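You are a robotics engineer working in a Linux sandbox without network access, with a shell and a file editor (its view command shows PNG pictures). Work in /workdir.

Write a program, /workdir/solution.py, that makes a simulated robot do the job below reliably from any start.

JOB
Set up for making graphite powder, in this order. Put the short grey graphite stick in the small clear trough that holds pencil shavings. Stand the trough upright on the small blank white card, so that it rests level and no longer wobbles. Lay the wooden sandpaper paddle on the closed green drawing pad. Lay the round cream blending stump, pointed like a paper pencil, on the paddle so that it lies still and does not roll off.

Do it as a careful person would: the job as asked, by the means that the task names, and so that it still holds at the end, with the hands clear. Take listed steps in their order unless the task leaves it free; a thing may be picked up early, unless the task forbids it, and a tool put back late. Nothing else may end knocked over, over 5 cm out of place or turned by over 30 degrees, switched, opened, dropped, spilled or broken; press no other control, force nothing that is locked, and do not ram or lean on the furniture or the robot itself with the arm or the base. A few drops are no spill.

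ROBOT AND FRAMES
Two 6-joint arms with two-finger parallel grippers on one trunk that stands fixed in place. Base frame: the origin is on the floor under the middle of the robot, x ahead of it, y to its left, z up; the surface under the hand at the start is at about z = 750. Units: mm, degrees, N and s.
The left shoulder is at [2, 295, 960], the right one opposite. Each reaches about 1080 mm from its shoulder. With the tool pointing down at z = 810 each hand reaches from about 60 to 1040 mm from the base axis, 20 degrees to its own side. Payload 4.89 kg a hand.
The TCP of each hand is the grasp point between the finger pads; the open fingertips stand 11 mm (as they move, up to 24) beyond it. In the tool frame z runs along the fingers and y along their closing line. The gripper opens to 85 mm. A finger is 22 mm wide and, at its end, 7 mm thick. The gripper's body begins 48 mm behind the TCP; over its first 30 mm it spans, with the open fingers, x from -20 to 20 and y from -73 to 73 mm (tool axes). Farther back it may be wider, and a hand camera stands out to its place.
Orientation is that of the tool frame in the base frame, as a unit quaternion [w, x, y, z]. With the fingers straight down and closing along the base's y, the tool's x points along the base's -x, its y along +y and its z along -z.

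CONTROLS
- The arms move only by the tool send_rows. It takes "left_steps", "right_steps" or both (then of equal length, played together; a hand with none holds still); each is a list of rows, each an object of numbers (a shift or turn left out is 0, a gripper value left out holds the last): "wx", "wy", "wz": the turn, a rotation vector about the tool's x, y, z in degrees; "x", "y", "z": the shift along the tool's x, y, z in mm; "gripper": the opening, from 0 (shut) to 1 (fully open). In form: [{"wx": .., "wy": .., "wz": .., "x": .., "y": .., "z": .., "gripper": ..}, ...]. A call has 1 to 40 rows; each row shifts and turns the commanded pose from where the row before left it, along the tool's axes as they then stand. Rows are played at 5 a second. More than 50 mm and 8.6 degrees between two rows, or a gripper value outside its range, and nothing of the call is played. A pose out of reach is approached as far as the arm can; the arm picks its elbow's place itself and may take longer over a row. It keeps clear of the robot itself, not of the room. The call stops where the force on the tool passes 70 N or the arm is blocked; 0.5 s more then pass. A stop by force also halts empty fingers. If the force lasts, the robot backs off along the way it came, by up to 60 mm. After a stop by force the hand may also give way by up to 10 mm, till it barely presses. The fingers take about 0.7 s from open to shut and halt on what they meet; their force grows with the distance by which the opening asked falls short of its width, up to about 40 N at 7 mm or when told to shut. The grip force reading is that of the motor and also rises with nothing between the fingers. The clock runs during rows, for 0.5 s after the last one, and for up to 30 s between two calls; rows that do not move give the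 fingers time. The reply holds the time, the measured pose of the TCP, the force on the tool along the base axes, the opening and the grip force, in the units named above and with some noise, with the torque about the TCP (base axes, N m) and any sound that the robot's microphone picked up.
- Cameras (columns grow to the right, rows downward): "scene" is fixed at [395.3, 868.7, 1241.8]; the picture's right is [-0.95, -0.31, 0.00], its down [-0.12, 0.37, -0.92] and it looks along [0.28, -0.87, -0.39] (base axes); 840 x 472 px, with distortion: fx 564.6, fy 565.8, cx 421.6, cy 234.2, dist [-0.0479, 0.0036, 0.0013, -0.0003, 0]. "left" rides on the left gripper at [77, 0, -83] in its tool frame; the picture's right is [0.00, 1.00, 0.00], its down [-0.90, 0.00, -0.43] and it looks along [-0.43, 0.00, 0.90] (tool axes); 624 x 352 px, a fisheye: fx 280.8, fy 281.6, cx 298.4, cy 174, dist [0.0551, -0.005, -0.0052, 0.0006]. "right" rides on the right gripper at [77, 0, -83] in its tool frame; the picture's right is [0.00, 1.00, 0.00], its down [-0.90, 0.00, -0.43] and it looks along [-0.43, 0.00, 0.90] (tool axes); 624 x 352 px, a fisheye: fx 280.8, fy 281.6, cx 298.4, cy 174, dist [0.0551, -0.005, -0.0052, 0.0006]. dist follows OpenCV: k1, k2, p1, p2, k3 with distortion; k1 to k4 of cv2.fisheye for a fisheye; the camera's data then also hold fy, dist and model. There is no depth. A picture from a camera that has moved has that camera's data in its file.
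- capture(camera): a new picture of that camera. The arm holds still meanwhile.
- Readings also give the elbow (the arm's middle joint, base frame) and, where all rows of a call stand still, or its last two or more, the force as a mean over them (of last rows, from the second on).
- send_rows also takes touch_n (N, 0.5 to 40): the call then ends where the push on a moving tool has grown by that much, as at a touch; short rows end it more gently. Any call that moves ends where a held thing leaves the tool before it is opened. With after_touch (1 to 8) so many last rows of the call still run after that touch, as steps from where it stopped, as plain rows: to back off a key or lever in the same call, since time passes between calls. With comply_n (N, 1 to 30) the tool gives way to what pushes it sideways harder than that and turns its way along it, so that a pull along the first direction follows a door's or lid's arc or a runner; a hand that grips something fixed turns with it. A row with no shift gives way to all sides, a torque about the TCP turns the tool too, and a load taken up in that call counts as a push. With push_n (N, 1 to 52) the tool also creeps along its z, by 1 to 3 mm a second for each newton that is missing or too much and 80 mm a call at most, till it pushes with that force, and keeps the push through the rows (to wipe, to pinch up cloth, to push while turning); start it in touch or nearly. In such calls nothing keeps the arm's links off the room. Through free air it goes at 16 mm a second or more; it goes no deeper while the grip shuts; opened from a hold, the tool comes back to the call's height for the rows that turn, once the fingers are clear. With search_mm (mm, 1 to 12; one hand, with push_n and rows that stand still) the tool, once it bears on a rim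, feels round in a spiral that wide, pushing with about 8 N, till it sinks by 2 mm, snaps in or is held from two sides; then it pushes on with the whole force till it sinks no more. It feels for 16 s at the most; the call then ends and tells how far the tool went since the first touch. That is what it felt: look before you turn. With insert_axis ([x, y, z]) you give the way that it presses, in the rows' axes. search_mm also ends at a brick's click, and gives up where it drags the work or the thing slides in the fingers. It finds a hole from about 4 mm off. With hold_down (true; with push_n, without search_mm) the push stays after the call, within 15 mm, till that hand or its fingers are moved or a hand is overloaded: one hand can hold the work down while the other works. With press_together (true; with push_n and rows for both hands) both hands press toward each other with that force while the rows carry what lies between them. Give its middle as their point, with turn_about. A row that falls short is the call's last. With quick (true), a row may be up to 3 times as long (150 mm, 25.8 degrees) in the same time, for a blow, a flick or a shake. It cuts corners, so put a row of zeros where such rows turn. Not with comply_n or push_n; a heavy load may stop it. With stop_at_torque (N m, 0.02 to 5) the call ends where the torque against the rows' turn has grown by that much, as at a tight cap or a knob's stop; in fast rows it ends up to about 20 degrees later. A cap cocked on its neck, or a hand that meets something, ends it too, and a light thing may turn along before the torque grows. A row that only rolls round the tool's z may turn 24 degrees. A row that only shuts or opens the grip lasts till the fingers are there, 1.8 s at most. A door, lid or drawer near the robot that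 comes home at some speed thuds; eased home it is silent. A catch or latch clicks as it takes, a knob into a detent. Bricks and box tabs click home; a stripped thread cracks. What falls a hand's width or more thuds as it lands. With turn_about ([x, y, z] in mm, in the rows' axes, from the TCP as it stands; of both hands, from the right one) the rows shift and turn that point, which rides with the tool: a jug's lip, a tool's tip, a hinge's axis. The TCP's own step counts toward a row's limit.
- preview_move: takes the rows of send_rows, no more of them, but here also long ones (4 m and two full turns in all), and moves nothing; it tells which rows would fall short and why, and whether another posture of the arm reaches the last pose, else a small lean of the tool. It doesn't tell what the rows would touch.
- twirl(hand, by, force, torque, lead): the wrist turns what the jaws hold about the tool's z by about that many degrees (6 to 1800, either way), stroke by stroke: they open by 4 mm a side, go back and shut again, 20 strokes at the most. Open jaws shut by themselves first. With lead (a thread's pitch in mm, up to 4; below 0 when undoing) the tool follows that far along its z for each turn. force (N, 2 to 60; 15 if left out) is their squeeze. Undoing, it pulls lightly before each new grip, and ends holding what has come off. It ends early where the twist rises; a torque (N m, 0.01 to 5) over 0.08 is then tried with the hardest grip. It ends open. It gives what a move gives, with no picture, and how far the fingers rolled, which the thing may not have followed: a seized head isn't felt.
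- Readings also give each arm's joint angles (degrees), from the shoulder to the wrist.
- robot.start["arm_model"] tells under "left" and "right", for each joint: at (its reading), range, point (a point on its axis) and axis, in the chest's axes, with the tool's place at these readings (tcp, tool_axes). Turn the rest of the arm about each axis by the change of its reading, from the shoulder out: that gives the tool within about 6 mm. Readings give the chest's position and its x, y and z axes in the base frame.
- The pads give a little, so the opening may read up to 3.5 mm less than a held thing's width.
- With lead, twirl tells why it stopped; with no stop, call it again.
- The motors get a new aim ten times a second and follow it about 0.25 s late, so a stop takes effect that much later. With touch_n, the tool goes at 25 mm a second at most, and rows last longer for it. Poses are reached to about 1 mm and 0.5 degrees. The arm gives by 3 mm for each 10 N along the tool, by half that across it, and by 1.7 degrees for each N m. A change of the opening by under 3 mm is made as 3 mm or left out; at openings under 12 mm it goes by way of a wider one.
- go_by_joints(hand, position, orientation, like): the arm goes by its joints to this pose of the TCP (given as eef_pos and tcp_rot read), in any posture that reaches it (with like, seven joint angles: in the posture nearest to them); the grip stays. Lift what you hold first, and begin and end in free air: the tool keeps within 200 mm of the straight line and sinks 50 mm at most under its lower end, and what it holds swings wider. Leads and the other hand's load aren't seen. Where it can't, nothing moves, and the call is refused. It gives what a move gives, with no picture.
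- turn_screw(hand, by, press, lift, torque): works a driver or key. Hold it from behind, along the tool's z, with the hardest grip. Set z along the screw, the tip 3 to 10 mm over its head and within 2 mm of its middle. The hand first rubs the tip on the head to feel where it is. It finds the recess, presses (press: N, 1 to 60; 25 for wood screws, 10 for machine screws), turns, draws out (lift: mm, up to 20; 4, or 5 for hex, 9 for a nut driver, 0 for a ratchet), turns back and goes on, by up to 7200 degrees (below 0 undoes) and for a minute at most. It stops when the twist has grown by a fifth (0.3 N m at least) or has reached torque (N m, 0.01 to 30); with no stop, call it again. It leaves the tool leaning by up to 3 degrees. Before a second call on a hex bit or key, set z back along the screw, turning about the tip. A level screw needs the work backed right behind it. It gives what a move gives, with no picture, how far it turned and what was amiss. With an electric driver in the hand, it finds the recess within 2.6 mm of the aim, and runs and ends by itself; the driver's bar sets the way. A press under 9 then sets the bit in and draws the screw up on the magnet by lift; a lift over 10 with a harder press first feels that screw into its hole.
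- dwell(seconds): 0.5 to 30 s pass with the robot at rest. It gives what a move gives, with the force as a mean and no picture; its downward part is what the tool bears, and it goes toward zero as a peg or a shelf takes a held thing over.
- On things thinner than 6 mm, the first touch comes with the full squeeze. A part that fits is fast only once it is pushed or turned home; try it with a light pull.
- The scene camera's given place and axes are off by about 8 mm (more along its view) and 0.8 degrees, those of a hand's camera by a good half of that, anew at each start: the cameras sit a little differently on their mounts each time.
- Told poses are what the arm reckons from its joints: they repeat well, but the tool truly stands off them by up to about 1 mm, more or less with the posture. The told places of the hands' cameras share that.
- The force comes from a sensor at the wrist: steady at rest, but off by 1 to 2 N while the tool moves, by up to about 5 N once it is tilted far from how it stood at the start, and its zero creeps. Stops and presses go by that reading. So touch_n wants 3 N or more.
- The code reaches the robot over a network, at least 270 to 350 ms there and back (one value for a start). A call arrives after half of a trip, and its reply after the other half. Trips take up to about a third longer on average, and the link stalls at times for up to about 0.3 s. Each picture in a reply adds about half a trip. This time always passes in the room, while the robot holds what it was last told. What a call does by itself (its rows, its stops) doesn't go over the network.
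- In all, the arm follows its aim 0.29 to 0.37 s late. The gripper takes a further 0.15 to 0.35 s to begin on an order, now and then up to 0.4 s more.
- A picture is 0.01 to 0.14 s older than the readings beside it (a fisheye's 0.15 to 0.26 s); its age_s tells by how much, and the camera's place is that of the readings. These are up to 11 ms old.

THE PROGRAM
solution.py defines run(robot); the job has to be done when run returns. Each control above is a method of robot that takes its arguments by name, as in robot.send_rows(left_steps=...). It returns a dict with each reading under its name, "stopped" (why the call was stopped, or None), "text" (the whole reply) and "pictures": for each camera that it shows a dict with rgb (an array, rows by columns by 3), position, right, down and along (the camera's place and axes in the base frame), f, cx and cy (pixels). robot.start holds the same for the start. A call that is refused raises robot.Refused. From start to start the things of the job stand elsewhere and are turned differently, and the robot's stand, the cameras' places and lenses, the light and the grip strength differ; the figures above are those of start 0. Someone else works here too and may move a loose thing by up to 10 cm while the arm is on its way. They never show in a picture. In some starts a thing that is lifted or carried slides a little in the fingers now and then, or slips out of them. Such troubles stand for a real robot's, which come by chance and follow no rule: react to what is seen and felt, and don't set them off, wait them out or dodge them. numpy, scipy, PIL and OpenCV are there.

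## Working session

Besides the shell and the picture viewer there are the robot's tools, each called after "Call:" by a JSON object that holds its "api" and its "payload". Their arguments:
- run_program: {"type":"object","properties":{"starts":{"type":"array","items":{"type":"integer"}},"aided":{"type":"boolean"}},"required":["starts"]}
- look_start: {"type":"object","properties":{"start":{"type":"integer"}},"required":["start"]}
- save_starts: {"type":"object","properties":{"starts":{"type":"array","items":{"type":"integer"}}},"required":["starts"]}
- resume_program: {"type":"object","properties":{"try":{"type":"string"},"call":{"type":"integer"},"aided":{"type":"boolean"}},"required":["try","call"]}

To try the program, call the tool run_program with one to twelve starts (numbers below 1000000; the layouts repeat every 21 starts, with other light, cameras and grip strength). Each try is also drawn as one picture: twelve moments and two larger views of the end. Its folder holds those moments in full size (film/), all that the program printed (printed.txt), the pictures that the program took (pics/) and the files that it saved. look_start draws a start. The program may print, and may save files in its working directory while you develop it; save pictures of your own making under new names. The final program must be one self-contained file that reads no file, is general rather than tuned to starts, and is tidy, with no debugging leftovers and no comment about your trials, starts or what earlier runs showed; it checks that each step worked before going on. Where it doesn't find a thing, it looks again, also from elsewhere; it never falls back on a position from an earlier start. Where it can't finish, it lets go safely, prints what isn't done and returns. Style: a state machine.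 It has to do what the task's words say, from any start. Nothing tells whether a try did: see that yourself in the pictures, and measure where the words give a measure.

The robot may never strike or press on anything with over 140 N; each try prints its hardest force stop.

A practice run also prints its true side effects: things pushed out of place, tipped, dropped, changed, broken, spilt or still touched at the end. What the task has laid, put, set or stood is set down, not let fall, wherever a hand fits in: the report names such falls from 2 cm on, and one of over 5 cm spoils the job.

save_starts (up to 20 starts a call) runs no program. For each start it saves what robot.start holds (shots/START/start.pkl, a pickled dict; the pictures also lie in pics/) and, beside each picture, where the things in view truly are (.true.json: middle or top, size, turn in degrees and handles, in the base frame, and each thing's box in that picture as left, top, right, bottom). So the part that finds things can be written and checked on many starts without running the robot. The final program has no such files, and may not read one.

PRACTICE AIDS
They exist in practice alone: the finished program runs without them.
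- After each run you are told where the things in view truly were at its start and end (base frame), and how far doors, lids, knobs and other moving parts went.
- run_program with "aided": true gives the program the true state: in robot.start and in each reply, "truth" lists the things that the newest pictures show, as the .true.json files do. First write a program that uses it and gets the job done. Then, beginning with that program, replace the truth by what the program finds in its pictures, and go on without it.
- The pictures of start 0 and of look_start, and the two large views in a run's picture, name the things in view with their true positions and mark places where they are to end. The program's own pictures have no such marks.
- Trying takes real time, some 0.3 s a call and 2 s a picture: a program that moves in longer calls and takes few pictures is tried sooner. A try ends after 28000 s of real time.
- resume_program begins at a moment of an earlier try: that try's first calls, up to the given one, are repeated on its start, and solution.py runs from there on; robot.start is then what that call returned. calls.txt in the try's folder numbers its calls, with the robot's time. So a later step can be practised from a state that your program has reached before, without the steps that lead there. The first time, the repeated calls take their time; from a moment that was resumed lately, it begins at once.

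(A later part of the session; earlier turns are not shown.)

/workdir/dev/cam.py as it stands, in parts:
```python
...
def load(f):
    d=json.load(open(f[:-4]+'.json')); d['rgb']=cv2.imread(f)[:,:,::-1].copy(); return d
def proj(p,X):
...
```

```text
truly, at the start (base frame, mm): graphite stick middle [496.0, -302.0, 753.0], turned -90.0 degrees; shavings tray middle [427.0, -122.0, 769.0], turned 91.0 degrees; small mount board middle [592.0, 60.0, 751.0], turned -59.0 degrees; sandpaper lead pointer middle [685.0, -232.0, 754.0], turned 84.0 degrees; drawing pad middle [465.0, 317.0, 755.0], turned 161.0 degrees; blending stump middle [696.0, 378.0, 755.0], turned -15.0 degrees; drawing pencil middle [807.0, 170.0, 754.0], turned 71.0 degrees; sketch sheet middle [825.0, 208.0, 750.0], its own corners [[676.0, 312.0, 750.0], [677.0, 102.0, 750.0], [974.0, 103.0, 750.0], [973.0, 313.0, 750.0]], 100% lying open; drawing pencil middle [798.0, 54.0, 753.0], turned -1.0 degrees; drawing pencil middle [803.0, 46.0, 753.0], turned -1.0 degrees; drawing pencil middle [805.0, 38.0, 753.0], turned -1.0 degrees; battery eraser middle [784.0, -144.0, 759.0], turned -6.0 degrees; yellow artificial flower bunch middle [894.0, 70.0, 782.0], turned -90.0 degrees; eraser button middle [804.0, -147.0, 769.0], slid to -0.0 (shut 0.0, open 2.0); blue artificial flower bunch middle [897.0, 58.0, 784.0], turned -90.0 degrees; sharpener crank middle [625.0, -627.0, 830.0], turned to 90.0 degrees (shut 0.0, open 360.0)
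truly, at the end (base frame, mm): graphite stick middle [496.0, -302.0, 753.0], turned -90.0 degrees; shavings tray middle [427.0, -122.0, 769.0], turned 91.0 degrees; small mount board middle [592.0, 60.0, 751.0], turned -59.0 degrees; sandpaper lead pointer middle [685.0, -232.0, 754.0], turned 84.0 degrees; drawing pad middle [465.0, 317.0, 755.0], turned 161.0 degrees; blending stump middle [696.0, 378.0, 755.0], turned -15.0 degrees; blending brush middle [830.0, 500.0, 754.0], turned 0.0 degrees; sharpener crank middle [625.0, -627.0, 830.0], turned to 90.0 degrees (shut 0.0, open 360.0); sketch sheet middle [825.0, 208.0, 750.0], its own corners [[676.0, 312.0, 750.0], [677.0, 102.0, 750.0], [974.0, 103.0, 750.0], [973.0, 313.0, 750.0]], 100% lying open; drawing pencil middle [807.0, 170.0, 754.0], turned 71.0 degrees; left desk drawer middle [600.0, 570.0, 654.0], slid to 0.0 (shut 0.0, open 330.0); paper slip middle [872.0, 95.0, 750.0], its own corners [[900.0, 101.0, 750.0], [843.0, 100.0, 750.0], [843.0, 90.0, 750.0], [900.0, 90.0, 750.0]], 100% lying open; drawing pencil middle [798.0, 54.0, 753.0], turned -1.0 degrees; yellow artificial flower bunch middle [894.0, 70.0, 782.0], turned -90.0 degrees; drawing pencil middle [803.0, 46.0, 753.0], turned -1.0 degrees; red artificial flower bunch middle [911.0, 76.0, 783.0], turned -90.0 degrees
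truly, parts that move: eraser button slides from 0 (shut) to 2 (open) mm: -0 at the start, -0 to -0 on the way, -0 at the end; sharpener crank turns from 0 (shut) to 360 (open) degrees: 90 at the start, 90 to 90 on the way, 90 at the end; right desk drawer slides from 0 (shut) to 330 (open) mm: 0 at the start, 0 to 0 on the way, 0 at the end; left desk drawer slides from 0 (shut) to 330 (open) mm: 0 at the start, 0 to 0 on the way, 0 at the end; spray button slides from 0 (shut) to 6 (open) mm: -0 at the start, -0 to -0 on the way, -0 at the end; eraser nib turns from 0 (shut) to 360 (open) degrees: -0 at the start, -0 to -0 on the way, -0 at the end
ight [ 560 -500 1020   75    0    0] err [ 0.1 -0.4 -1.1 -0.1  0.1 -0.1] None [-24.6, 2.2, 0.0, 106.2, 108.5, 89.9, -99.5]
left [ 720  400 1020    0   15    0] err [ 0.1 -0.7 -0.1 -0.3 -0.3  0.1] None [-10.9, 16.4, 0.0, 94.3, 125.3, 87.3, -10.7]
right [ 720 -400 1020    0   15    0] err [-0.5  0.8 -0.5 -0.  -0.2  0.1] None [-11.0, 16.3, 0.0, 94.5, 125.4, 87.2, -10.6]
left [ 700  170 1020   75    0    0] err [-0.6 -0.5 -0.2 -0.1 -0.1 -0.2] None [10.1, 26.4, 0.0, 75.3, 101.8, 89.9, 85.0]
right [ 700 -170 1020  -75    0    0] err [ 0.1  0.  -0.4 -0.   0.2  0.1] None [10.2, 26.5, 0.0, 75.1, 101.7, 90.2, 85.2]
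left [ 500  450 1020    0    0    0] err [-0.4 -0.2  0.4  0.   0.2  0. ] None [-21.6, -7.4, 0.0, 115.1, 107.9, 89.9, -21.6]
right [ 500 -300 1020    0    0    0] err [ 0.  -0.2  0.3  0.2 -0.1  0.1] None [-1.9, -5.0, 0.0, 112.9, 107.9, 89.9, -2.1]
right [ 496. -302.  960.    0.    0.    0.] err [-0.4 -0.4  0.  -0.1  0.2  0. ] None [-2.2, -2.2, 0.0, 120.0, 118.0, 90.0, -2.1]
right [ 496. -302.  850.    0.    0.    0.] err [-0.2 -0.6  0.4 -0.1 -0.1 -0. ] None [-2.2, 8.8, 0.0, 128.4, 137.0, 90.0, -2.1]
right [ 496. -302.  960.    0.    0.    0.] err [ 0.3  0.7 -0.7 -0.1 -0.1 -0. ] None [-2.0, -1.9, 0.0, 119.8, 117.8, 90.0, -1.9]
right [ 427. -122.  960.    1.    0.    0.] err [-0.7 -0.7  0.1  0.3 -0.2  0. ] None [22.5, 0.8, 0.0, 116.9, 117.6, 89.9, 21.3]
right [ 427. -122.  850.    1.    0.    0.] err [0.4 0.1 0.4 0.1 0.1 0.2] None [22.5, 11.3, 0.0, 125.3, 136.8, 89.8, 21.3]
right [ 427. -122.  960.    1.    0.    0.] err [-0.5  0.2 -0.2 -0.3  0.3 -0.2] None [22.8, 0.8, 0.0, 117.1, 118.2, 90.3, 22.1]
right [ 685. -232.  960.   84.    0.    0.] err [ 0.6  0.2 -1.4 -0.2  0.2  0.1] None [4.8, 24.4, 0.0, 87.5, 111.8, 89.7, -79.1]
right [ 685. -232.  850.   84.    0.    0.] err [-0.2 -0.1  0.4  0.3 -0.1  0.1] None [4.9, 31.5, 0.0, 94.4, 125.7, 90.1, -79.4]
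right [ 685. -232.  960.   84.    0.    0.] err [-0.2 -0.1  0.3 -0.2 -0.1 -0.1] None [4.9, 24.2, 0.0, 87.6, 111.9, 90.1, -78.9]
right [ 500 -450 1020    0    0    0] err [ 0.2  0.2  0.1 -0.2 -0.2 -0.1] None [-21.4, -7.0, 0.0, 114.8, 107.6, 90.2, -21.3]
left [696. 378. 960. -15.   0.   0.] err [-0.1 -0.2  0.   0.1 -0.   0. ] None [-8.4, 22.3, 0.0, 90.4, 112.6, 90.0, -23.2]
left [696. 378. 850. -15.   0.   0.] err [ 0.2  1.   0.1  0.2 -0.   0. ] None [-8.4, 29.8, 0.0, 97.4, 127.2, 90.0, -23.3]
left [696. 378. 960. -15.   0.   0.] err [ 0.  -0.5 -0.3 -0.3 -0.   0. ] None [-8.3, 22.3, 0.0, 90.4, 112.7, 90.0, -23.7]

start 7: the program ran to its end; ended at 51 s after 30 calls; force stops 0; side effects: none; picture: runs/005_start7/film.png
truly, at the start (base frame, mm): graphite stick middle [484.0, -456.0, 753.0], turned 25.0 degrees; shavings tray middle [588.0, -326.0, 769.0], turned -77.0 degrees; small mount board middle [522.0, -167.0, 751.0], turned 135.0 degrees; sandpaper lead pointer middle [747.0, -338.0, 754.0], turned -178.0 degrees; drawing pad middle [520.0, 297.0, 755.0], turned -177.0 degrees; blending stump middle [841.0, 339.0, 755.0], turned 176.0 degrees; sharpener crank middle [625.0, -676.0, 830.0], turned to 90.0 degrees (shut 0.0, open 360.0); battery eraser middle [784.0, -194.0, 759.0], turned -6.0 degrees; eraser button middle [804.0, -196.0, 769.0], slid to -0.0 (shut 0.0, open 2.0); block eraser middle [750.0, -125.0, 756.0], turned 10.0 degrees; shading study middle [830.0, -445.0, 751.0], turned -2.0 degrees; drawing pencil middle [807.0, 120.0, 754.0], turned 71.0 degrees; drawing pencil middle [798.0, 4.0, 753.0], turned -1.0 degrees; drawing pencil middle [803.0, -4.0, 753.0], turned -1.0 degrees; drawing pencil middle [805.0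, -11.0, 753.0], turned -1.0 degrees; sketch sheet middle [825.0, 158.0, 750.0], its own corners [[676.0, 263.0, 750.0], [677.0, 53.0, 750.0], [974.0, 53.0, 750.0], [973.0, 263.0, 750.0]], 100% lying open
truly, at the end (base frame, mm): graphite stick middle [484.0, -456.0, 753.0], turned 25.0 degrees; shavings tray middle [588.0, -326.0, 769.0], turned -77.0 degrees; small mount board middle [522.0, -167.0, 751.0], turned 135.0 degrees; sandpaper lead pointer middle [747.0, -338.0, 754.0], turned -178.0 degrees; drawing pad middle [520.0, 297.0, 755.0], turned -177.0 degrees; blending stump middle [841.0, 339.0, 755.0], turned 176.0 degrees; blending brush middle [830.0, 450.0, 754.0], turned 0.0 degrees; sketch sheet middle [825.0, 158.0, 750.0], its own corners [[676.0, 263.0, 750.0], [677.0, 53.0, 750.0], [974.0, 53.0, 750.0], [973.0, 263.0, 750.0]], 100% lying open; drawing pencil middle [807.0, 120.0, 754.0], turned 71.0 degrees; sharpener crank middle [625.0, -676.0, 830.0], turned to 90.0 degrees (shut 0.0, open 360.0); red artificial flower bunch middle [911.0, 26.0, 783.0], turned -90.0 degrees; paper slip middle [872.0, 45.0, 750.0], its own corners [[900.0, 51.0, 750.0], [843.0, 50.0, 750.0], [843.0, 40.0, 750.0], [900.0, 40.0, 750.0]], 100% lying open; yellow artificial flower bunch middle [894.0, 20.0, 782.0], turned -90.0 degrees; pink artificial flower bunch middle [921.0, 15.0, 784.0], turned -90.0 degrees; blue artificial flower bunch middle [897.0, 8.0, 784.0], turned -90.0 degrees; lamp switch middle [1090.0, 545.0, 775.0], turned to 9.0 degrees (shut -9.0, open 9.0)
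truly, parts that move: sharpener crank turns from 0 (shut) to 360 (open) degrees: 90 at the start, 90 to 90 on the way, 90 at the end; eraser button slides from 0 (shut) to 2 (open) mm: -0 at the start, -0 to -0 on the way, -0 at the end; right desk drawer slides from 0 (shut) to 330 (open) mm: 0 at the start, 0 to 0 on the way, 0 at the end; spray button slides from 0 (shut) to 6 (open) mm: -0 at the start, -0 to -0 on the way, -0 at the end; eraser nib turns from 0 (shut) to 360 (open) degrees: -0 at the start, -0 to -0 on the way, -0 at the end; lamp switch turns from -9 (shut) to 9 (open) degrees: 9 at the start, 9 to 9 on the way, 9 at the end
0 -500 1020   75    0    0] err [ 0.   0.   0.3  0.  -0.   0. ] None [-24.4, 2.2, 0.0, 106.0, 108.1, 90.0, -99.5]
left [ 720  400 1020    0   15    0] err [-0.1 -0.7  0.3 -0.1 -0.1  0.3] None [-10.9, 16.3, 0.0, 94.5, 125.5, 87.3, -10.8]
right [ 720 -400 1020    0   15    0] err [-0.3 -0.2 -0.1  0.  -0.1 -0.1] None [-11.0, 16.3, 0.0, 94.5, 125.5, 87.2, -10.7]
left [ 700  170 1020   75    0    0] err [-0.3  0.6  0.   0.   0.  -0.2] None [10.1, 26.4, 0.0, 75.2, 101.7, 90.0, 85.0]
right [ 700 -170 1020  -75    0    0] err [ 0.9  0.4  0.1 -0.2  0.1  0.2] None [10.1, 26.5, 0.0, 75.0, 101.7, 90.1, 85.3]
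left [ 500  450 1020    0    0    0] err [ 0.   0.2 -0.1  0.1 -0.  -0.2] None [-21.7, -7.2, 0.0, 114.9, 107.7, 89.8, -21.6]
right [ 500 -300 1020    0    0    0] err [-0.3 -0.5  0.3 -0.1 -0.   0.2] None [-2.0, -5.0, 0.0, 113.0, 107.9, 89.7, -2.0]
right [ 484. -456.  960.  -65.    0.    0.] err [ 0.8 -0.4  0.5  0.2  0.  -0.3] None [-23.1, -5.8, 0.0, 123.1, 117.1, 90.2, 41.7]
right [ 484. -456.  850.  -65.    0.    0.] err [ 0.   0.6  0.2  0.3  0.  -0.3] None [-23.0, 5.6, 0.0, 132.2, 137.6, 90.2, 41.7]
right [ 484. -456.  960.  -65.    0.    0.] err [-0.3 -0.4  0.4 -0.2 -0.3  0.2] None [-23.5, -6.1, 0.0, 123.4, 117.3, 89.7, 41.8]
right [ 588. -326.  960.   13.    0.    0.] err [ 0.3 -0.8 -0.4 -0.1  0.2 -0.1] None [-4.4, 9.4, 0.0, 107.6, 117.2, 90.0, -17.4]
right [ 588. -326.  850.   13.    0.    0.] err [-0.3 -0.1  0.2 -0.1 -0.   0. ] None [-4.4, 18.6, 0.0, 115.0, 133.6, 90.0, -17.3]
right [ 588. -326.  960.   13.    0.    0.] err [-0.2 -0.1  0.1 -0.1 -0.   0. ] None [-4.4, 9.4, 0.0, 107.5, 116.9, 90.0, -17.3]
right [ 747. -338.  960.    2.    0.    0.] err [ 0.9  1.4 -0.7  0.3 -0.2  0. ] None [-4.2, 29.6, 0.0, 79.4, 108.8, 90.0, -6.5]
right [ 747. -338.  850.    2.    0.    0.] err [-0.6 -0.5  0.1 -0.2  0.2  0.1] None [-4.5, 35.7, 0.0, 87.2, 123.1, 89.9, -6.3]
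right [ 747. -338.  960.    2.    0.    0.] err [ 0.4  0.2  0.5  0.3 -0.  -0.2] None [-4.2, 29.4, 0.0, 79.6, 109.1, 90.3, -6.6]
right [ 500 -450 1020    0    0    0] err [ 0.   1.2  0.3  0.1 -0.  -0.1] None [-21.4, -7.2, 0.0, 114.9, 107.7, 90.1, -21.5]
left [841. 339. 960.  -4.   0.   0.] err [-0.3 -0.9  1.3 -0.2 -0.1  0.2] None [-3.8, 42.7, 0.0, 57.5, 100.1, 90.3, -8.0]
left [841. 339. 850.  -4.   0.   0.] err [ 0.4 -0.1  0.1  0.3  0.1 -0.1] None [-3.9, 47.6, 0.0, 65.7, 113.4, 89.9, -7.6]
left [841. 339. 960.  -4.   0.   0.] err [-0.1  0.7  0.  -0.2  0.2 -0.1] None [-4.0, 42.5, 0.0, 57.9, 100.6, 89.9, -8.2]

start 8: the program ran to its end; ended at 49 s after 30 calls; force stops 0; side effects: none; picture: runs/005_start8/film.png
truly, at the start (base frame, mm): graphite stick middle [669.0, -123.0, 753.0], turned -177.0 degrees; shavings tray middle [489.0, -226.0, 769.0], turned -179.0 degrees; small mount board middle [541.0, -74.0, 751.0], turned -95.0 degrees; sandpaper lead pointer middle [737.0, -275.0, 754.0], turned -180.0 degrees; drawing pad middle [510.0, 203.0, 755.0], turned 103.0 degrees; blending stump middle [789.0, 461.0, 755.0], turned -168.0 degrees; drawing pencil middle [798.0, 54.0, 753.0], turned -1.0 degrees; drawing pencil middle [803.0, 46.0, 753.0], turned -1.0 degrees; drawing pencil middle [805.0, 38.0, 753.0], turned -1.0 degrees; drawing pencil middle [807.0, 170.0, 754.0], turned 71.0 degrees; block eraser middle [750.0, -75.0, 756.0], turned 10.0 degrees; sketch sheet middle [825.0, 208.0, 750.0], its own corners [[676.0, 312.0, 750.0], [677.0, 102.0, 750.0], [974.0, 103.0, 750.0], [973.0, 313.0, 750.0]], 100% lying open; yellow artificial flower bunch middle [894.0, 70.0, 782.0], turned -90.0 degrees; blue artificial flower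 bunch middle [897.0, 58.0, 784.0], turned -90.0 degrees; sharpener crank middle [625.0, -627.0, 830.0], turned to 90.0 degrees (shut 0.0, open 360.0); paper slip middle [872.0, 95.0, 750.0], its own corners [[900.0, 101.0, 750.0], [843.0, 100.0, 750.0], [843.0, 90.0, 750.0], [900.0, 90.0, 750.0]], 100% lying open
truly, at the end (base frame, mm): graphite stick middle [669.0, -123.0, 753.0], turned -177.0 degrees; shavings tray middle [489.0, -226.0, 769.0], turned -179.0 degrees; small mount board middle [541.0, -74.0, 751.0], turned -95.0 degrees; sandpaper lead pointer middle [737.0, -275.0, 754.0], turned -180.0 degrees; drawing pad middle [510.0, 203.0, 755.0], turned 103.0 degrees; blending stump middle [789.0, 461.0, 755.0], turned -168.0 degrees; blending brush middle [830.0, 500.0, 754.0], turned 0.0 degrees; sharpener crank middle [625.0, -627.0, 830.0], turned to 90.0 degrees (shut 0.0, open 360.0); sketch sheet middle [825.0, 208.0, 750.0], its own corners [[676.0, 312.0, 750.0], [677.0, 102.0, 750.0], [974.0, 103.0, 750.0], [973.0, 313.0, 750.0]], 100% lying open; drawing pencil middle [807.0, 170.0, 754.0], turned 71.0 degrees; ruler middle [820.0, 760.0, 751.0], turned -2.0 degrees; left desk drawer middle [600.0, 570.0, 654.0], slid to 0.0 (shut 0.0, open 330.0); lamp switch middle [1090.0, 595.0, 775.0], turned to 9.0 degrees (shut -9.0, open 9.0); paper slip middle [872.0, 95.0, 750.0], its own corners [[900.0, 101.0, 750.0], [843.0, 100.0, 750.0], [843.0, 90.0, 750.0], [900.0, 90.0, 750.0]], 100% lying open; desk lamp middle [1135.0, 640.0, 961.0], turned -90.0 degrees; shading study middle [830.0, -395.0, 751.0], turned -2.0 degrees
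truly, parts that move: sharpener crank turns from 0 (shut) to 360 (open) degrees: 90 at the start, 90 to 90 on the way, 90 at the end; right desk drawer slides from 0 (shut) to 330 (open) mm: 0 at the start, 0 to 0 on the way, 0 at the end; left desk drawer slides from 0 (shut) to 330 (open) mm: 0 at the start, 0 to 0 on the way, 0 at the end; spray button slides from 0 (shut) to 6 (open) mm: -0 at the start, -0 to -0 on the way, -0 at the end; eraser button slides from 0 (shut) to 2 (open) mm: -0 at the start, -0 to -0 on the way, -0 at the end; eraser nib turns from 0 (shut) to 360 (open) degrees: -0 at the start, -0 to -0 on the way, -0 at the end; lamp switch turns from -9 (shut) to 9 (open) degrees: 9 at the start, 9 to 9 on the way, 9 at the end; lamp head turns from 0 (shut) to 45 (open) degrees: -0 at the start, -0 to -0 on the way, -0 at the end

right [ 560 -500 1020   75    0    0] err [ 0.7  0.2 -0.5  0.2  0.3 -0.1] None [-24.5, 2.2, 0.0, 106.1, 108.4, 89.7, -99.8]
left [ 720  400 1020    0   15    0] err [ 0.4 -0.1  0.6  0.2  0.1  0.1] None [-11.0, 16.3, 0.0, 94.6, 125.8, 87.2, -10.4]
right [ 720 -400 1020    0   15    0] err [-0.1  0.2 -1.1 -0.1  0.1  0.1] None [-11.0, 16.3, 0.0, 94.7, 125.9, 87.1, -10.6]
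left [ 700  170 1020   75    0    0] err [-0.5  0.3 -0.7 -0.2  0.1  0.1] None [10.1, 26.5, 0.0, 75.1, 101.5, 90.0, 84.9]
right [ 700 -170 1020  -75    0    0] err [ 0.   0.1 -0.7 -0.   0.1 -0.2] None [10.1, 26.6, 0.0, 74.8, 101.3, 90.1, 85.1]
left [ 500  450 1020    0    0    0] err [-0.5 -0.9 -0.6  0.1 -0.  -0.2] None [-21.6, -7.2, 0.0, 115.1, 107.9, 89.8, -21.5]
right [ 500 -300 1020    0    0    0] err [ 0.4 -0.6 -0.2 -0.   0.1  0.1] None [-2.0, -5.0, 0.0, 113.1, 108.2, 89.9, -2.0]
right [ 669. -123.  960.  -87.    0.    0.] err [-0.8  0.2 -0.5  0.2  0.3 -0. ] None [14.7, 27.5, 0.0, 82.6, 110.1, 90.4, 101.6]
right [ 669. -123.  850.  -87.    0.    0.] err [ 0.4  0.5  0.3 -0.1 -0.2 -0.2] None [14.5, 34.3, 0.0, 89.6, 123.7, 89.8, 101.7]
right [ 669. -123.  960.  -87.    0.    0.] err [-0.1 -0.1  0.5 -0.1 -0.2 -0.2] None [14.5, 27.5, 0.0, 82.6, 109.9, 89.8, 101.6]
right [ 489. -226.  960.  -89.    0.    0.] err [-0.2  0.1 -0.7  0.1  0.2  0.3] None [7.9, 0.6, 0.0, 117.5, 118.3, 90.3, 96.8]
right [ 489. -226.  850.  -89.    0.    0.] err [-0.7 -0.3 -0.1 -0.1 -0.1 -0.1] None [7.7, 11.1, 0.0, 125.6, 136.6, 89.9, 96.9]
right [ 489. -226.  960.  -89.    0.    0.] err [ 0.4  0.3 -0.1 -0.2 -0.2  0. ] None [7.8, 0.7, 0.0, 117.1, 117.9, 89.9, 96.9]
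right [ 737. -275.  960.    0.    0.    0.] err [ 0.6  0.2 -0.2 -0.  -0.2 -0.2] None [1.0, 29.6, 0.0, 79.3, 108.7, 90.2, 1.0]
right [ 737. -275.  850.    0.    0.    0.] err [ 0.2  0.8 -0.3 -0.1  0.3  0. ] None [1.0, 35.9, 0.0, 87.0, 123.2, 90.0, 1.0]
right [ 737. -275.  960.    0.    0.    0.] err [ 0.3 -0.7  0.5  0.5  0.   0.3] None [0.8, 29.4, 0.0, 79.6, 109.0, 89.7, 0.4]
right [ 500 -450 1020    0    0    0] err [-0.3  1.4  1.6 -0.  -0.2 -0.2] None [-21.3, -7.2, 0.0, 114.6, 107.2, 90.3, -21.3]
left [789. 461. 960.  12.   0.   0.] err [-0.5  0.5  0.   0.2 -0.  -0.1] None [-13.9, 34.5, 0.0, 71.6, 106.1, 89.9, -1.8]
left [789. 461. 850.  12.   0.   0.] err [ 0.5  0.5 -0.1  0.1  0.1  0.2] None [-13.7, 40.5, 0.0, 78.7, 119.3, 90.2, -1.6]
left [789. 461. 960.  12.   0.   0.] err [-0.4  0.1  0.2 -0.4 -0.  -0.2] None [-13.9, 34.4, 0.0, 71.6, 106.0, 89.8, -2.3]

start 9: the program ran to its end; ended at 50 s after 30 calls; force stops 0; side effects: none; picture: runs/005_start9/film.png
truly, at the start (base frame, mm): graphite stick middle [524.0, -320.0, 753.0], turned 13.0 degrees; shavings tray middle [643.0, -430.0, 769.0], turned -132.0 degrees; small mount board middle [507.0, -95.0, 751.0], turned 126.0 degrees; sandpaper lead pointer middle [671.0, -228.0, 754.0], turned -8.0 degrees; drawing pad middle [554.0, 168.0, 755.0], turned 31.0 degrees; blending stump middle [1004.0, 385.0, 755.0], turned 174.0 degrees; sharpener crank middle [675.0, -627.0, 830.0], turned to 90.0 degrees (shut 0.0, open 360.0); shading study middle [880.0, -395.0, 751.0], turned -2.0 degrees; block eraser middle [800.0, -75.0, 756.0], turned 10.0 degrees; drawing pencil middle [848.0, 54.0, 753.0], turned -1.0 degrees; drawing pencil middle [853.0, 46.0, 753.0], turned -1.0 degrees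; drawing pencil middle [855.0, 38.0, 753.0], turned -1.0 degrees; drawing pencil middle [857.0, 170.0, 754.0], turned 71.0 degrees; battery eraser middle [834.0, -144.0, 759.0], turned -6.0 degrees
truly, at the end (base frame, mm): graphite stick middle [524.0, -320.0, 753.0], turned 13.0 degrees; shavings tray middle [643.0, -430.0, 769.0], turned -132.0 degrees; small mount board middle [507.0, -95.0, 751.0], turned 126.0 degrees; sandpaper lead pointer middle [671.0, -228.0, 754.0], turned -8.0 degrees; drawing pad middle [554.0, 168.0, 755.0], turned 31.0 degrees; blending stump middle [1004.0, 385.0, 755.0], turned 174.0 degrees; blending brush middle [880.0, 500.0, 754.0], turned 0.0 degrees; sketch sheet middle [875.0, 208.0, 750.0], its own corners [[726.0, 312.0, 750.0], [727.0, 102.0, 750.0], [1024.0, 103.0, 750.0], [1023.0, 313.0, 750.0]], 100% lying open; drawing pencil middle [857.0, 170.0, 754.0], turned 71.0 degrees; sharpener crank middle [675.0, -627.0, 830.0], turned to 90.0 degrees (shut 0.0, open 360.0); red artificial flower bunch middle [961.0, 76.0, 783.0], turned -90.0 degrees; paper slip middle [922.0, 95.0, 750.0], its own corners [[950.0, 101.0, 750.0], [893.0, 100.0, 750.0], [893.0, 90.0, 750.0], [950.0, 90.0, 750.0]], 100% lying open; yellow artificial flower bunch middle [944.0, 70.0, 782.0], turned -90.0 degrees; pink artificial flower bunch middle [971.0, 65.0, 784.0], turned -90.0 degrees; blue artificial flower bunch middle [947.0, 58.0, 784.0], turned -90.0 degrees; lamp switch middle [1140.0, 595.0, 775.0], turned to 9.0 degrees (shut -9.0, open 9.0)
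truly, parts that move: sharpener crank turns from 0 (shut) to 360 (open) degrees: 90 at the start, 90 to 90 on the way, 90 at the end; right desk drawer slides from 0 (shut) to 330 (open) mm: 0 at the start, 0 to 0 on the way, 0 at the end; left desk drawer slides from 0 (shut) to 330 (open) mm: 0 at the start, 0 to 0 on the way, 0 at the end; eraser button slides from 0 (shut) to 2 (open) mm: -0 at the start, -0 to -0 on the way, -0 at the end; eraser nib turns from 0 (shut) to 360 (open) degrees: -0 at the start, -0 to -0 on the way, -0 at the end; spray button slides from 0 (shut) to 6 (open) mm: -0 at the start, -0 to -0 on the way, -0 at the end; lamp switch turns from -9 (shut) to 9 (open) degrees: 9 at the start, 9 to 9 on the way, 9 at the end
ht [ 560 -500 1020   75    0    0] err [-0.1  0.2 -1.6 -0.3 -0.   0.2] None [-24.4, 2.3, 0.0, 106.1, 108.3, 90.1, -99.2]
left [ 720  400 1020    0   15    0] err [ 0.  -0.2 -1.3 -0.  -0.1  0.1] None [-11.0, 16.4, 0.0, 94.6, 125.8, 87.3, -10.6]
right [ 720 -400 1020    0   15    0] err [ 0.   0.5 -0.5  0.2  0.1  0.1] None [-11.1, 16.3, 0.0, 94.7, 125.8, 87.0, -10.9]
left [ 700  170 1020   75    0    0] err [-0.3  0.1  0.1  0.2 -0.2 -0. ] None [10.1, 26.5, 0.0, 75.0, 101.5, 89.9, 85.2]
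right [ 700 -170 1020  -75    0    0] err [-0.3  0.5  0.7 -0.1  0.   0.2] None [10.1, 26.4, 0.0, 75.0, 101.5, 90.0, 85.2]
left [ 500  450 1020    0    0    0] err [ 1.   1.   0.7 -0.2 -0.1  0.2] None [-21.5, -7.0, 0.0, 114.7, 107.6, 90.3, -21.7]
right [ 500 -300 1020    0    0    0] err [ 0.  -0.1  0.3  0.3 -0.1 -0.1] None [-1.8, -4.9, 0.0, 112.9, 107.9, 90.1, -2.0]
right [ 524. -320.  960.  -77.    0.    0.] err [ 0.2 -1.1  0.6 -0.3 -0.1 -0.1] None [-4.4, 1.2, 0.0, 116.5, 117.6, 89.9, 72.9]
right [ 524. -320.  850.  -77.    0.    0.] err [ 0.   0.4  0.4  0.3 -0.   0. ] None [-4.2, 11.6, 0.0, 124.9, 136.5, 90.0, 72.4]
right [ 524. -320.  960.  -77.    0.    0.] err [-0.4  0.3 -0.5 -0.2 -0.1  0.1] None [-4.2, 1.1, 0.0, 116.8, 118.0, 89.9, 73.0]
right [ 643. -430.  960.  -42.    0.    0.] err [ 0.9 -0.2  0.3  0.1  0.1 -0.2] None [-14.2, 15.5, 0.0, 99.7, 115.2, 90.2, 27.7]
right [ 643. -430.  850.  -42.    0.    0.] err [-0.6  0.2 -0.4  0.1 -0.2  0.2] None [-14.4, 23.7, 0.0, 107.3, 130.9, 89.7, 27.6]
right [ 643. -430.  960.  -42.    0.    0.] err [ 0.   0.4  0.2  0.1  0.1 -0.1] None [-14.2, 15.4, 0.0, 99.9, 115.4, 90.2, 27.8]
right [ 671. -228.  960.   -8.    0.    0.] err [ 0.5  0.2  0.1 -0.1 -0.   0.1] None [5.3, 22.8, 0.0, 89.6, 112.4, 89.9, 13.5]
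right [ 671. -228.  850.   -8.    0.    0.] err [ 0.3 -0.4 -0.6 -0.3 -0.1  0.1] None [5.3, 30.2, 0.0, 96.9, 127.0, 89.9, 13.5]
right [ 671. -228.  960.   -8.    0.    0.] err [-0.2  0.   0.9  0.3  0.3 -0.3] None [5.5, 22.6, 0.0, 89.8, 112.5, 90.4, 13.2]
right [ 500 -450 1020    0    0    0] err [-0.5  0.8 -1.2  0.1 -0.3  0.1] None [-21.5, -7.1, 0.0, 114.9, 107.6, 90.0, -21.6]
left [894. 385. 960.   0.  15.   0.] err [ 0.2  0.4  0.9  0.  -0.1 -0.2] None [-7.5, 42.3, 0.0, 63.2, 120.4, 87.9, -7.2]
left [894. 385. 880.   0.  15.   0.] err [ 0.6  0.   0.4 -0.   0.3  0.2] None [-7.4, 46.4, 0.0, 68.5, 130.2, 88.2, -7.1]
left [894. 385. 960.   0.  15.   0.] err [-0.4  0.1  0.   0.  -0.1 -0.4] None [-7.5, 42.3, 0.0, 63.3, 120.3, 87.8, -7.2]

start 10: the program ran to its end; ended at 49 s after 30 calls; force stops 0; side effects: none; picture: runs/005_start10/film.png
truly, at the start (base frame, mm): graphite stick middle [559.0, -276.0, 753.0], turned -58.0 degrees; shavings tray middle [454.0, -110.0, 769.0], turned 50.0 degrees; small mount board middle [601.0, -148.0, 751.0], turned 62.0 degrees; sandpaper lead pointer middle [908.0, -291.0, 754.0], turned 2.0 degrees; drawing pad middle [524.0, 141.0, 755.0], turned 173.0 degrees; blending stump middle [632.0, 357.0, 755.0], turned -9.0 degrees; drawing pencil middle [798.0, 54.0, 753.0], turned -1.0 degrees; drawing pencil middle [803.0, 46.0, 753.0], turned -1.0 degrees; sharpener crank middle [625.0, -627.0, 830.0], turned to 90.0 degrees (shut 0.0, open 360.0); drawing pencil middle [805.0, 38.0, 753.0], turned -1.0 degrees; drawing pencil middle [807.0, 170.0, 754.0], turned 71.0 degrees; block eraser middle [750.0, -75.0, 756.0], turned 10.0 degrees; shading study middle [830.0, -395.0, 751.0], turned -2.0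 degrees; battery eraser middle [784.0, -144.0, 759.0], turned -6.0 degrees; eraser button middle [804.0, -147.0, 769.0], slid to -0.0 (shut 0.0, open 2.0); sketch sheet middle [825.0, 208.0, 750.0], its own corners [[676.0, 312.0, 750.0], [677.0, 102.0, 750.0], [974.0, 103.0, 750.0], [973.0, 313.0, 750.0]], 100% lying open
truly, at the end (base frame, mm): graphite stick middle [559.0, -276.0, 753.0], turned -58.0 degrees; shavings tray middle [454.0, -110.0, 769.0], turned 50.0 degrees; small mount board middle [601.0, -148.0, 751.0], turned 62.0 degrees; sandpaper lead pointer middle [908.0, -291.0, 754.0], turned 2.0 degrees; drawing pad middle [524.0, 141.0, 755.0], turned 173.0 degrees; blending stump middle [632.0, 357.0, 755.0], turned -9.0 degrees; sharpener crank middle [625.0, -627.0, 830.0], turned to 90.0 degrees (shut 0.0, open 360.0); blending brush middle [830.0, 500.0, 754.0], turned 0.0 degrees; sketch sheet middle [825.0, 208.0, 750.0], its own corners [[676.0, 312.0, 750.0], [677.0, 102.0, 750.0], [974.0, 103.0, 750.0], [973.0, 313.0, 750.0]], 100% lying open; drawing pencil middle [807.0, 170.0, 754.0], turned 71.0 degrees; left desk drawer middle [600.0, 570.0, 654.0], slid to 0.0 (shut 0.0, open 330.0); drawing pencil middle [798.0, 54.0, 753.0], turned -1.0 degrees; drawing pencil middle [803.0, 46.0, 753.0], turned -1.0 degrees; paper slip middle [872.0, 95.0, 750.0], its own corners [[900.0, 101.0, 750.0], [843.0, 100.0, 750.0], [843.0, 90.0, 750.0], [900.0, 90.0, 750.0]], 100% lying open; drawing pencil middle [805.0, 38.0, 753.0], turned -1.0 degrees; yellow artificial flower bunch middle [894.0, 70.0, 782.0], turned -90.0 degrees
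truly, parts that move: sharpener crank turns from 0 (shut) to 360 (open) degrees: 90 at the start, 90 to 90 on the way, 90 at the end; eraser button slides from 0 (shut) to 2 (open) mm: -0 at the start, -0 to -0 on the way, -0 at the end; right desk drawer slides from 0 (shut) to 330 (open) mm: 0 at the start, 0 to 0 on the way, 0 at the end; left desk drawer slides from 0 (shut) to 330 (open) mm: 0 at the start, 0 to 0 on the way, 0 at the end; spray button slides from 0 (shut) to 6 (open) mm: -0 at the start, -0 to -0 on the way, -0 at the end; eraser nib turns from 0 (shut) to 360 (open) degrees: -0 at the start, -0 to -0 on the way, -0 at the end
ght [ 560 -500 1020   75    0    0] err [-0.3  0.6 -0.3 -0.2  0.2  0.1] None [-24.5, 2.2, 0.0, 106.1, 108.1, 89.8, -99.3]
left [ 720  400 1020    0   15    0] err [-0.7 -0.6  0.8 -0.2  0.2 -0.3] None [-11.2, 16.1, 0.0, 94.8, 125.8, 86.7, -11.0]
right [ 720 -400 1020    0   15    0] err [-0.6  0.8 -0.3  0.3  0.4 -0.3] None [-10.9, 16.2, 0.0, 94.9, 126.2, 87.4, -10.8]
left [ 700  170 1020   75    0    0] err [ 0.5 -0.2 -1.3  0.   0.5  0.2] None [10.2, 26.8, 0.0, 74.7, 101.3, 90.4, 85.3]
right [ 700 -170 1020  -75    0    0] err [-0.2  0.5  0.3 -0.  -0.  -0.3] None [10.1, 26.6, 0.0, 74.7, 101.1, 90.0, 85.1]
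left [ 500  450 1020    0    0    0] err [-0.3  0.2 -1.3  0.   0.2 -0.5] None [-22.0, -7.3, 0.0, 115.2, 108.0, 89.4, -21.9]
right [ 500 -300 1020    0    0    0] err [ 0.  -0.5 -0.1  0.1  0.1 -0.2] None [-1.7, -5.0, 0.0, 113.0, 108.2, 90.2, -1.9]
right [ 559. -276.  960.   32.    0.    0.] err [ 0.6  0.  -0.3 -0.3 -0.2  0.2] None [1.1, 7.4, 0.0, 109.8, 117.0, 89.9, -30.6]
right [ 559. -276.  850.   32.    0.    0.] err [0.  0.6 0.1 0.2 0.3 0.2] None [1.1, 16.7, 0.0, 118.0, 134.9, 89.7, -31.0]
right [ 559. -276.  960.   32.    0.    0.] err [ 0.1 -0.1  0.2  0.  -0.1 -0.2] None [1.2, 7.2, 0.0, 110.1, 117.4, 90.1, -30.9]
right [ 454. -110.  960.  -40.    0.    0.] err [ 0.   0.4  0.1 -0.2 -0.2  0.2] None [22.6, 4.8, 0.0, 112.8, 117.6, 89.7, 62.8]
right [ 454. -110.  850.  -40.    0.    0.] err [ 0.  -0.3  0.   0.4  0.1  0. ] None [22.7, 14.7, 0.0, 120.8, 135.6, 90.1, 62.3]
right [ 454. -110.  960.  -40.    0.    0.] err [ 0.  -0.1  0.6 -0.1 -0.1 -0.1] None [22.6, 4.8, 0.0, 112.7, 117.4, 90.0, 62.8]
right [ 798. -291.  960.    0.   15.    0.] err [ 0.9 -0.1 -0.1  0.2 -0.2 -0. ] None [-0.5, 31.1, 0.0, 82.3, 128.2, 89.8, -0.6]
right [ 798. -291.  880.    0.   15.    0.] err [ 0.2  0.7 -0.3 -0.4  0.3  0.2] None [-0.4, 36.1, 0.0, 87.5, 138.9, 89.8, 0.0]
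right [ 798. -291.  960.    0.   15.    0.] err [ 0.  -0.4  0.2  0.1  0.1 -0.3] None [-0.4, 30.9, 0.0, 82.7, 128.6, 90.1, -0.6]
right [ 500 -450 1020    0    0    0] err [-0.2  0.7 -0.1  0.2  0.1 -0. ] None [-21.5, -7.2, 0.0, 115.0, 107.9, 90.0, -21.8]
left [632. 357. 960.  -9.   0.   0.] err [-0.1 -0.1 -1.   0.1 -0.1 -0. ] None [-7.2, 14.6, 0.0, 101.2, 115.6, 90.0, -16.2]
left [632. 357. 850.  -9.   0.   0.] err [-0.6  0.6  0.5  0.1 -0.   0. ] None [-7.2, 22.9, 0.0, 108.5, 131.3, 90.0, -16.2]
left [632. 357. 960.  -9.   0.   0.] err [ 0.  -0.7 -0.1  0.1 -0.   0. ] None [-7.1, 14.5, 0.0, 101.1, 115.6, 90.0, -16.1]
```

```bash
cd /workdir; ls runs/005_start0; cat > dev/top.py <<'E'
import sys,pickle; sys.path.insert(0,'dev')
from cam import *
def top(p,x0,x1,y0,y1,z=750,res=2.):
    X,Y=np.meshgrid(np.arange(x0,x1,res),np.arange(y0,y1,res),indexing='ij')
    uv=proj(p,np.stack([X,Y,0*X+z],-1)).astype(np.float32)
    return cv2.remap(p['rgb'][:,:,::-1],uv[...,0],uv[...,1],cv2.INTER_LINEAR)
if __name__=='__main__':
    log=pickle.load(open(sys.argv[1],'rb'))
    ims=[top(l['pic'],200,1200,-800,800,res=2.5) for l in log if l['tag']=='survey']
    ims+= [top(log[2]['pic'],200,1200,-800,800,res=2.5)]
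    cv2.imwrite('view/a.png',np.vstack([np.hstack(ims[i:i+3]) for i in (0,3,6)]))
E
python3 dev/top.py runs/005_start3/log.pkl
```

```text
calls.txt
film
film.png
log.pkl
pics
printed.txt
solution.py
```

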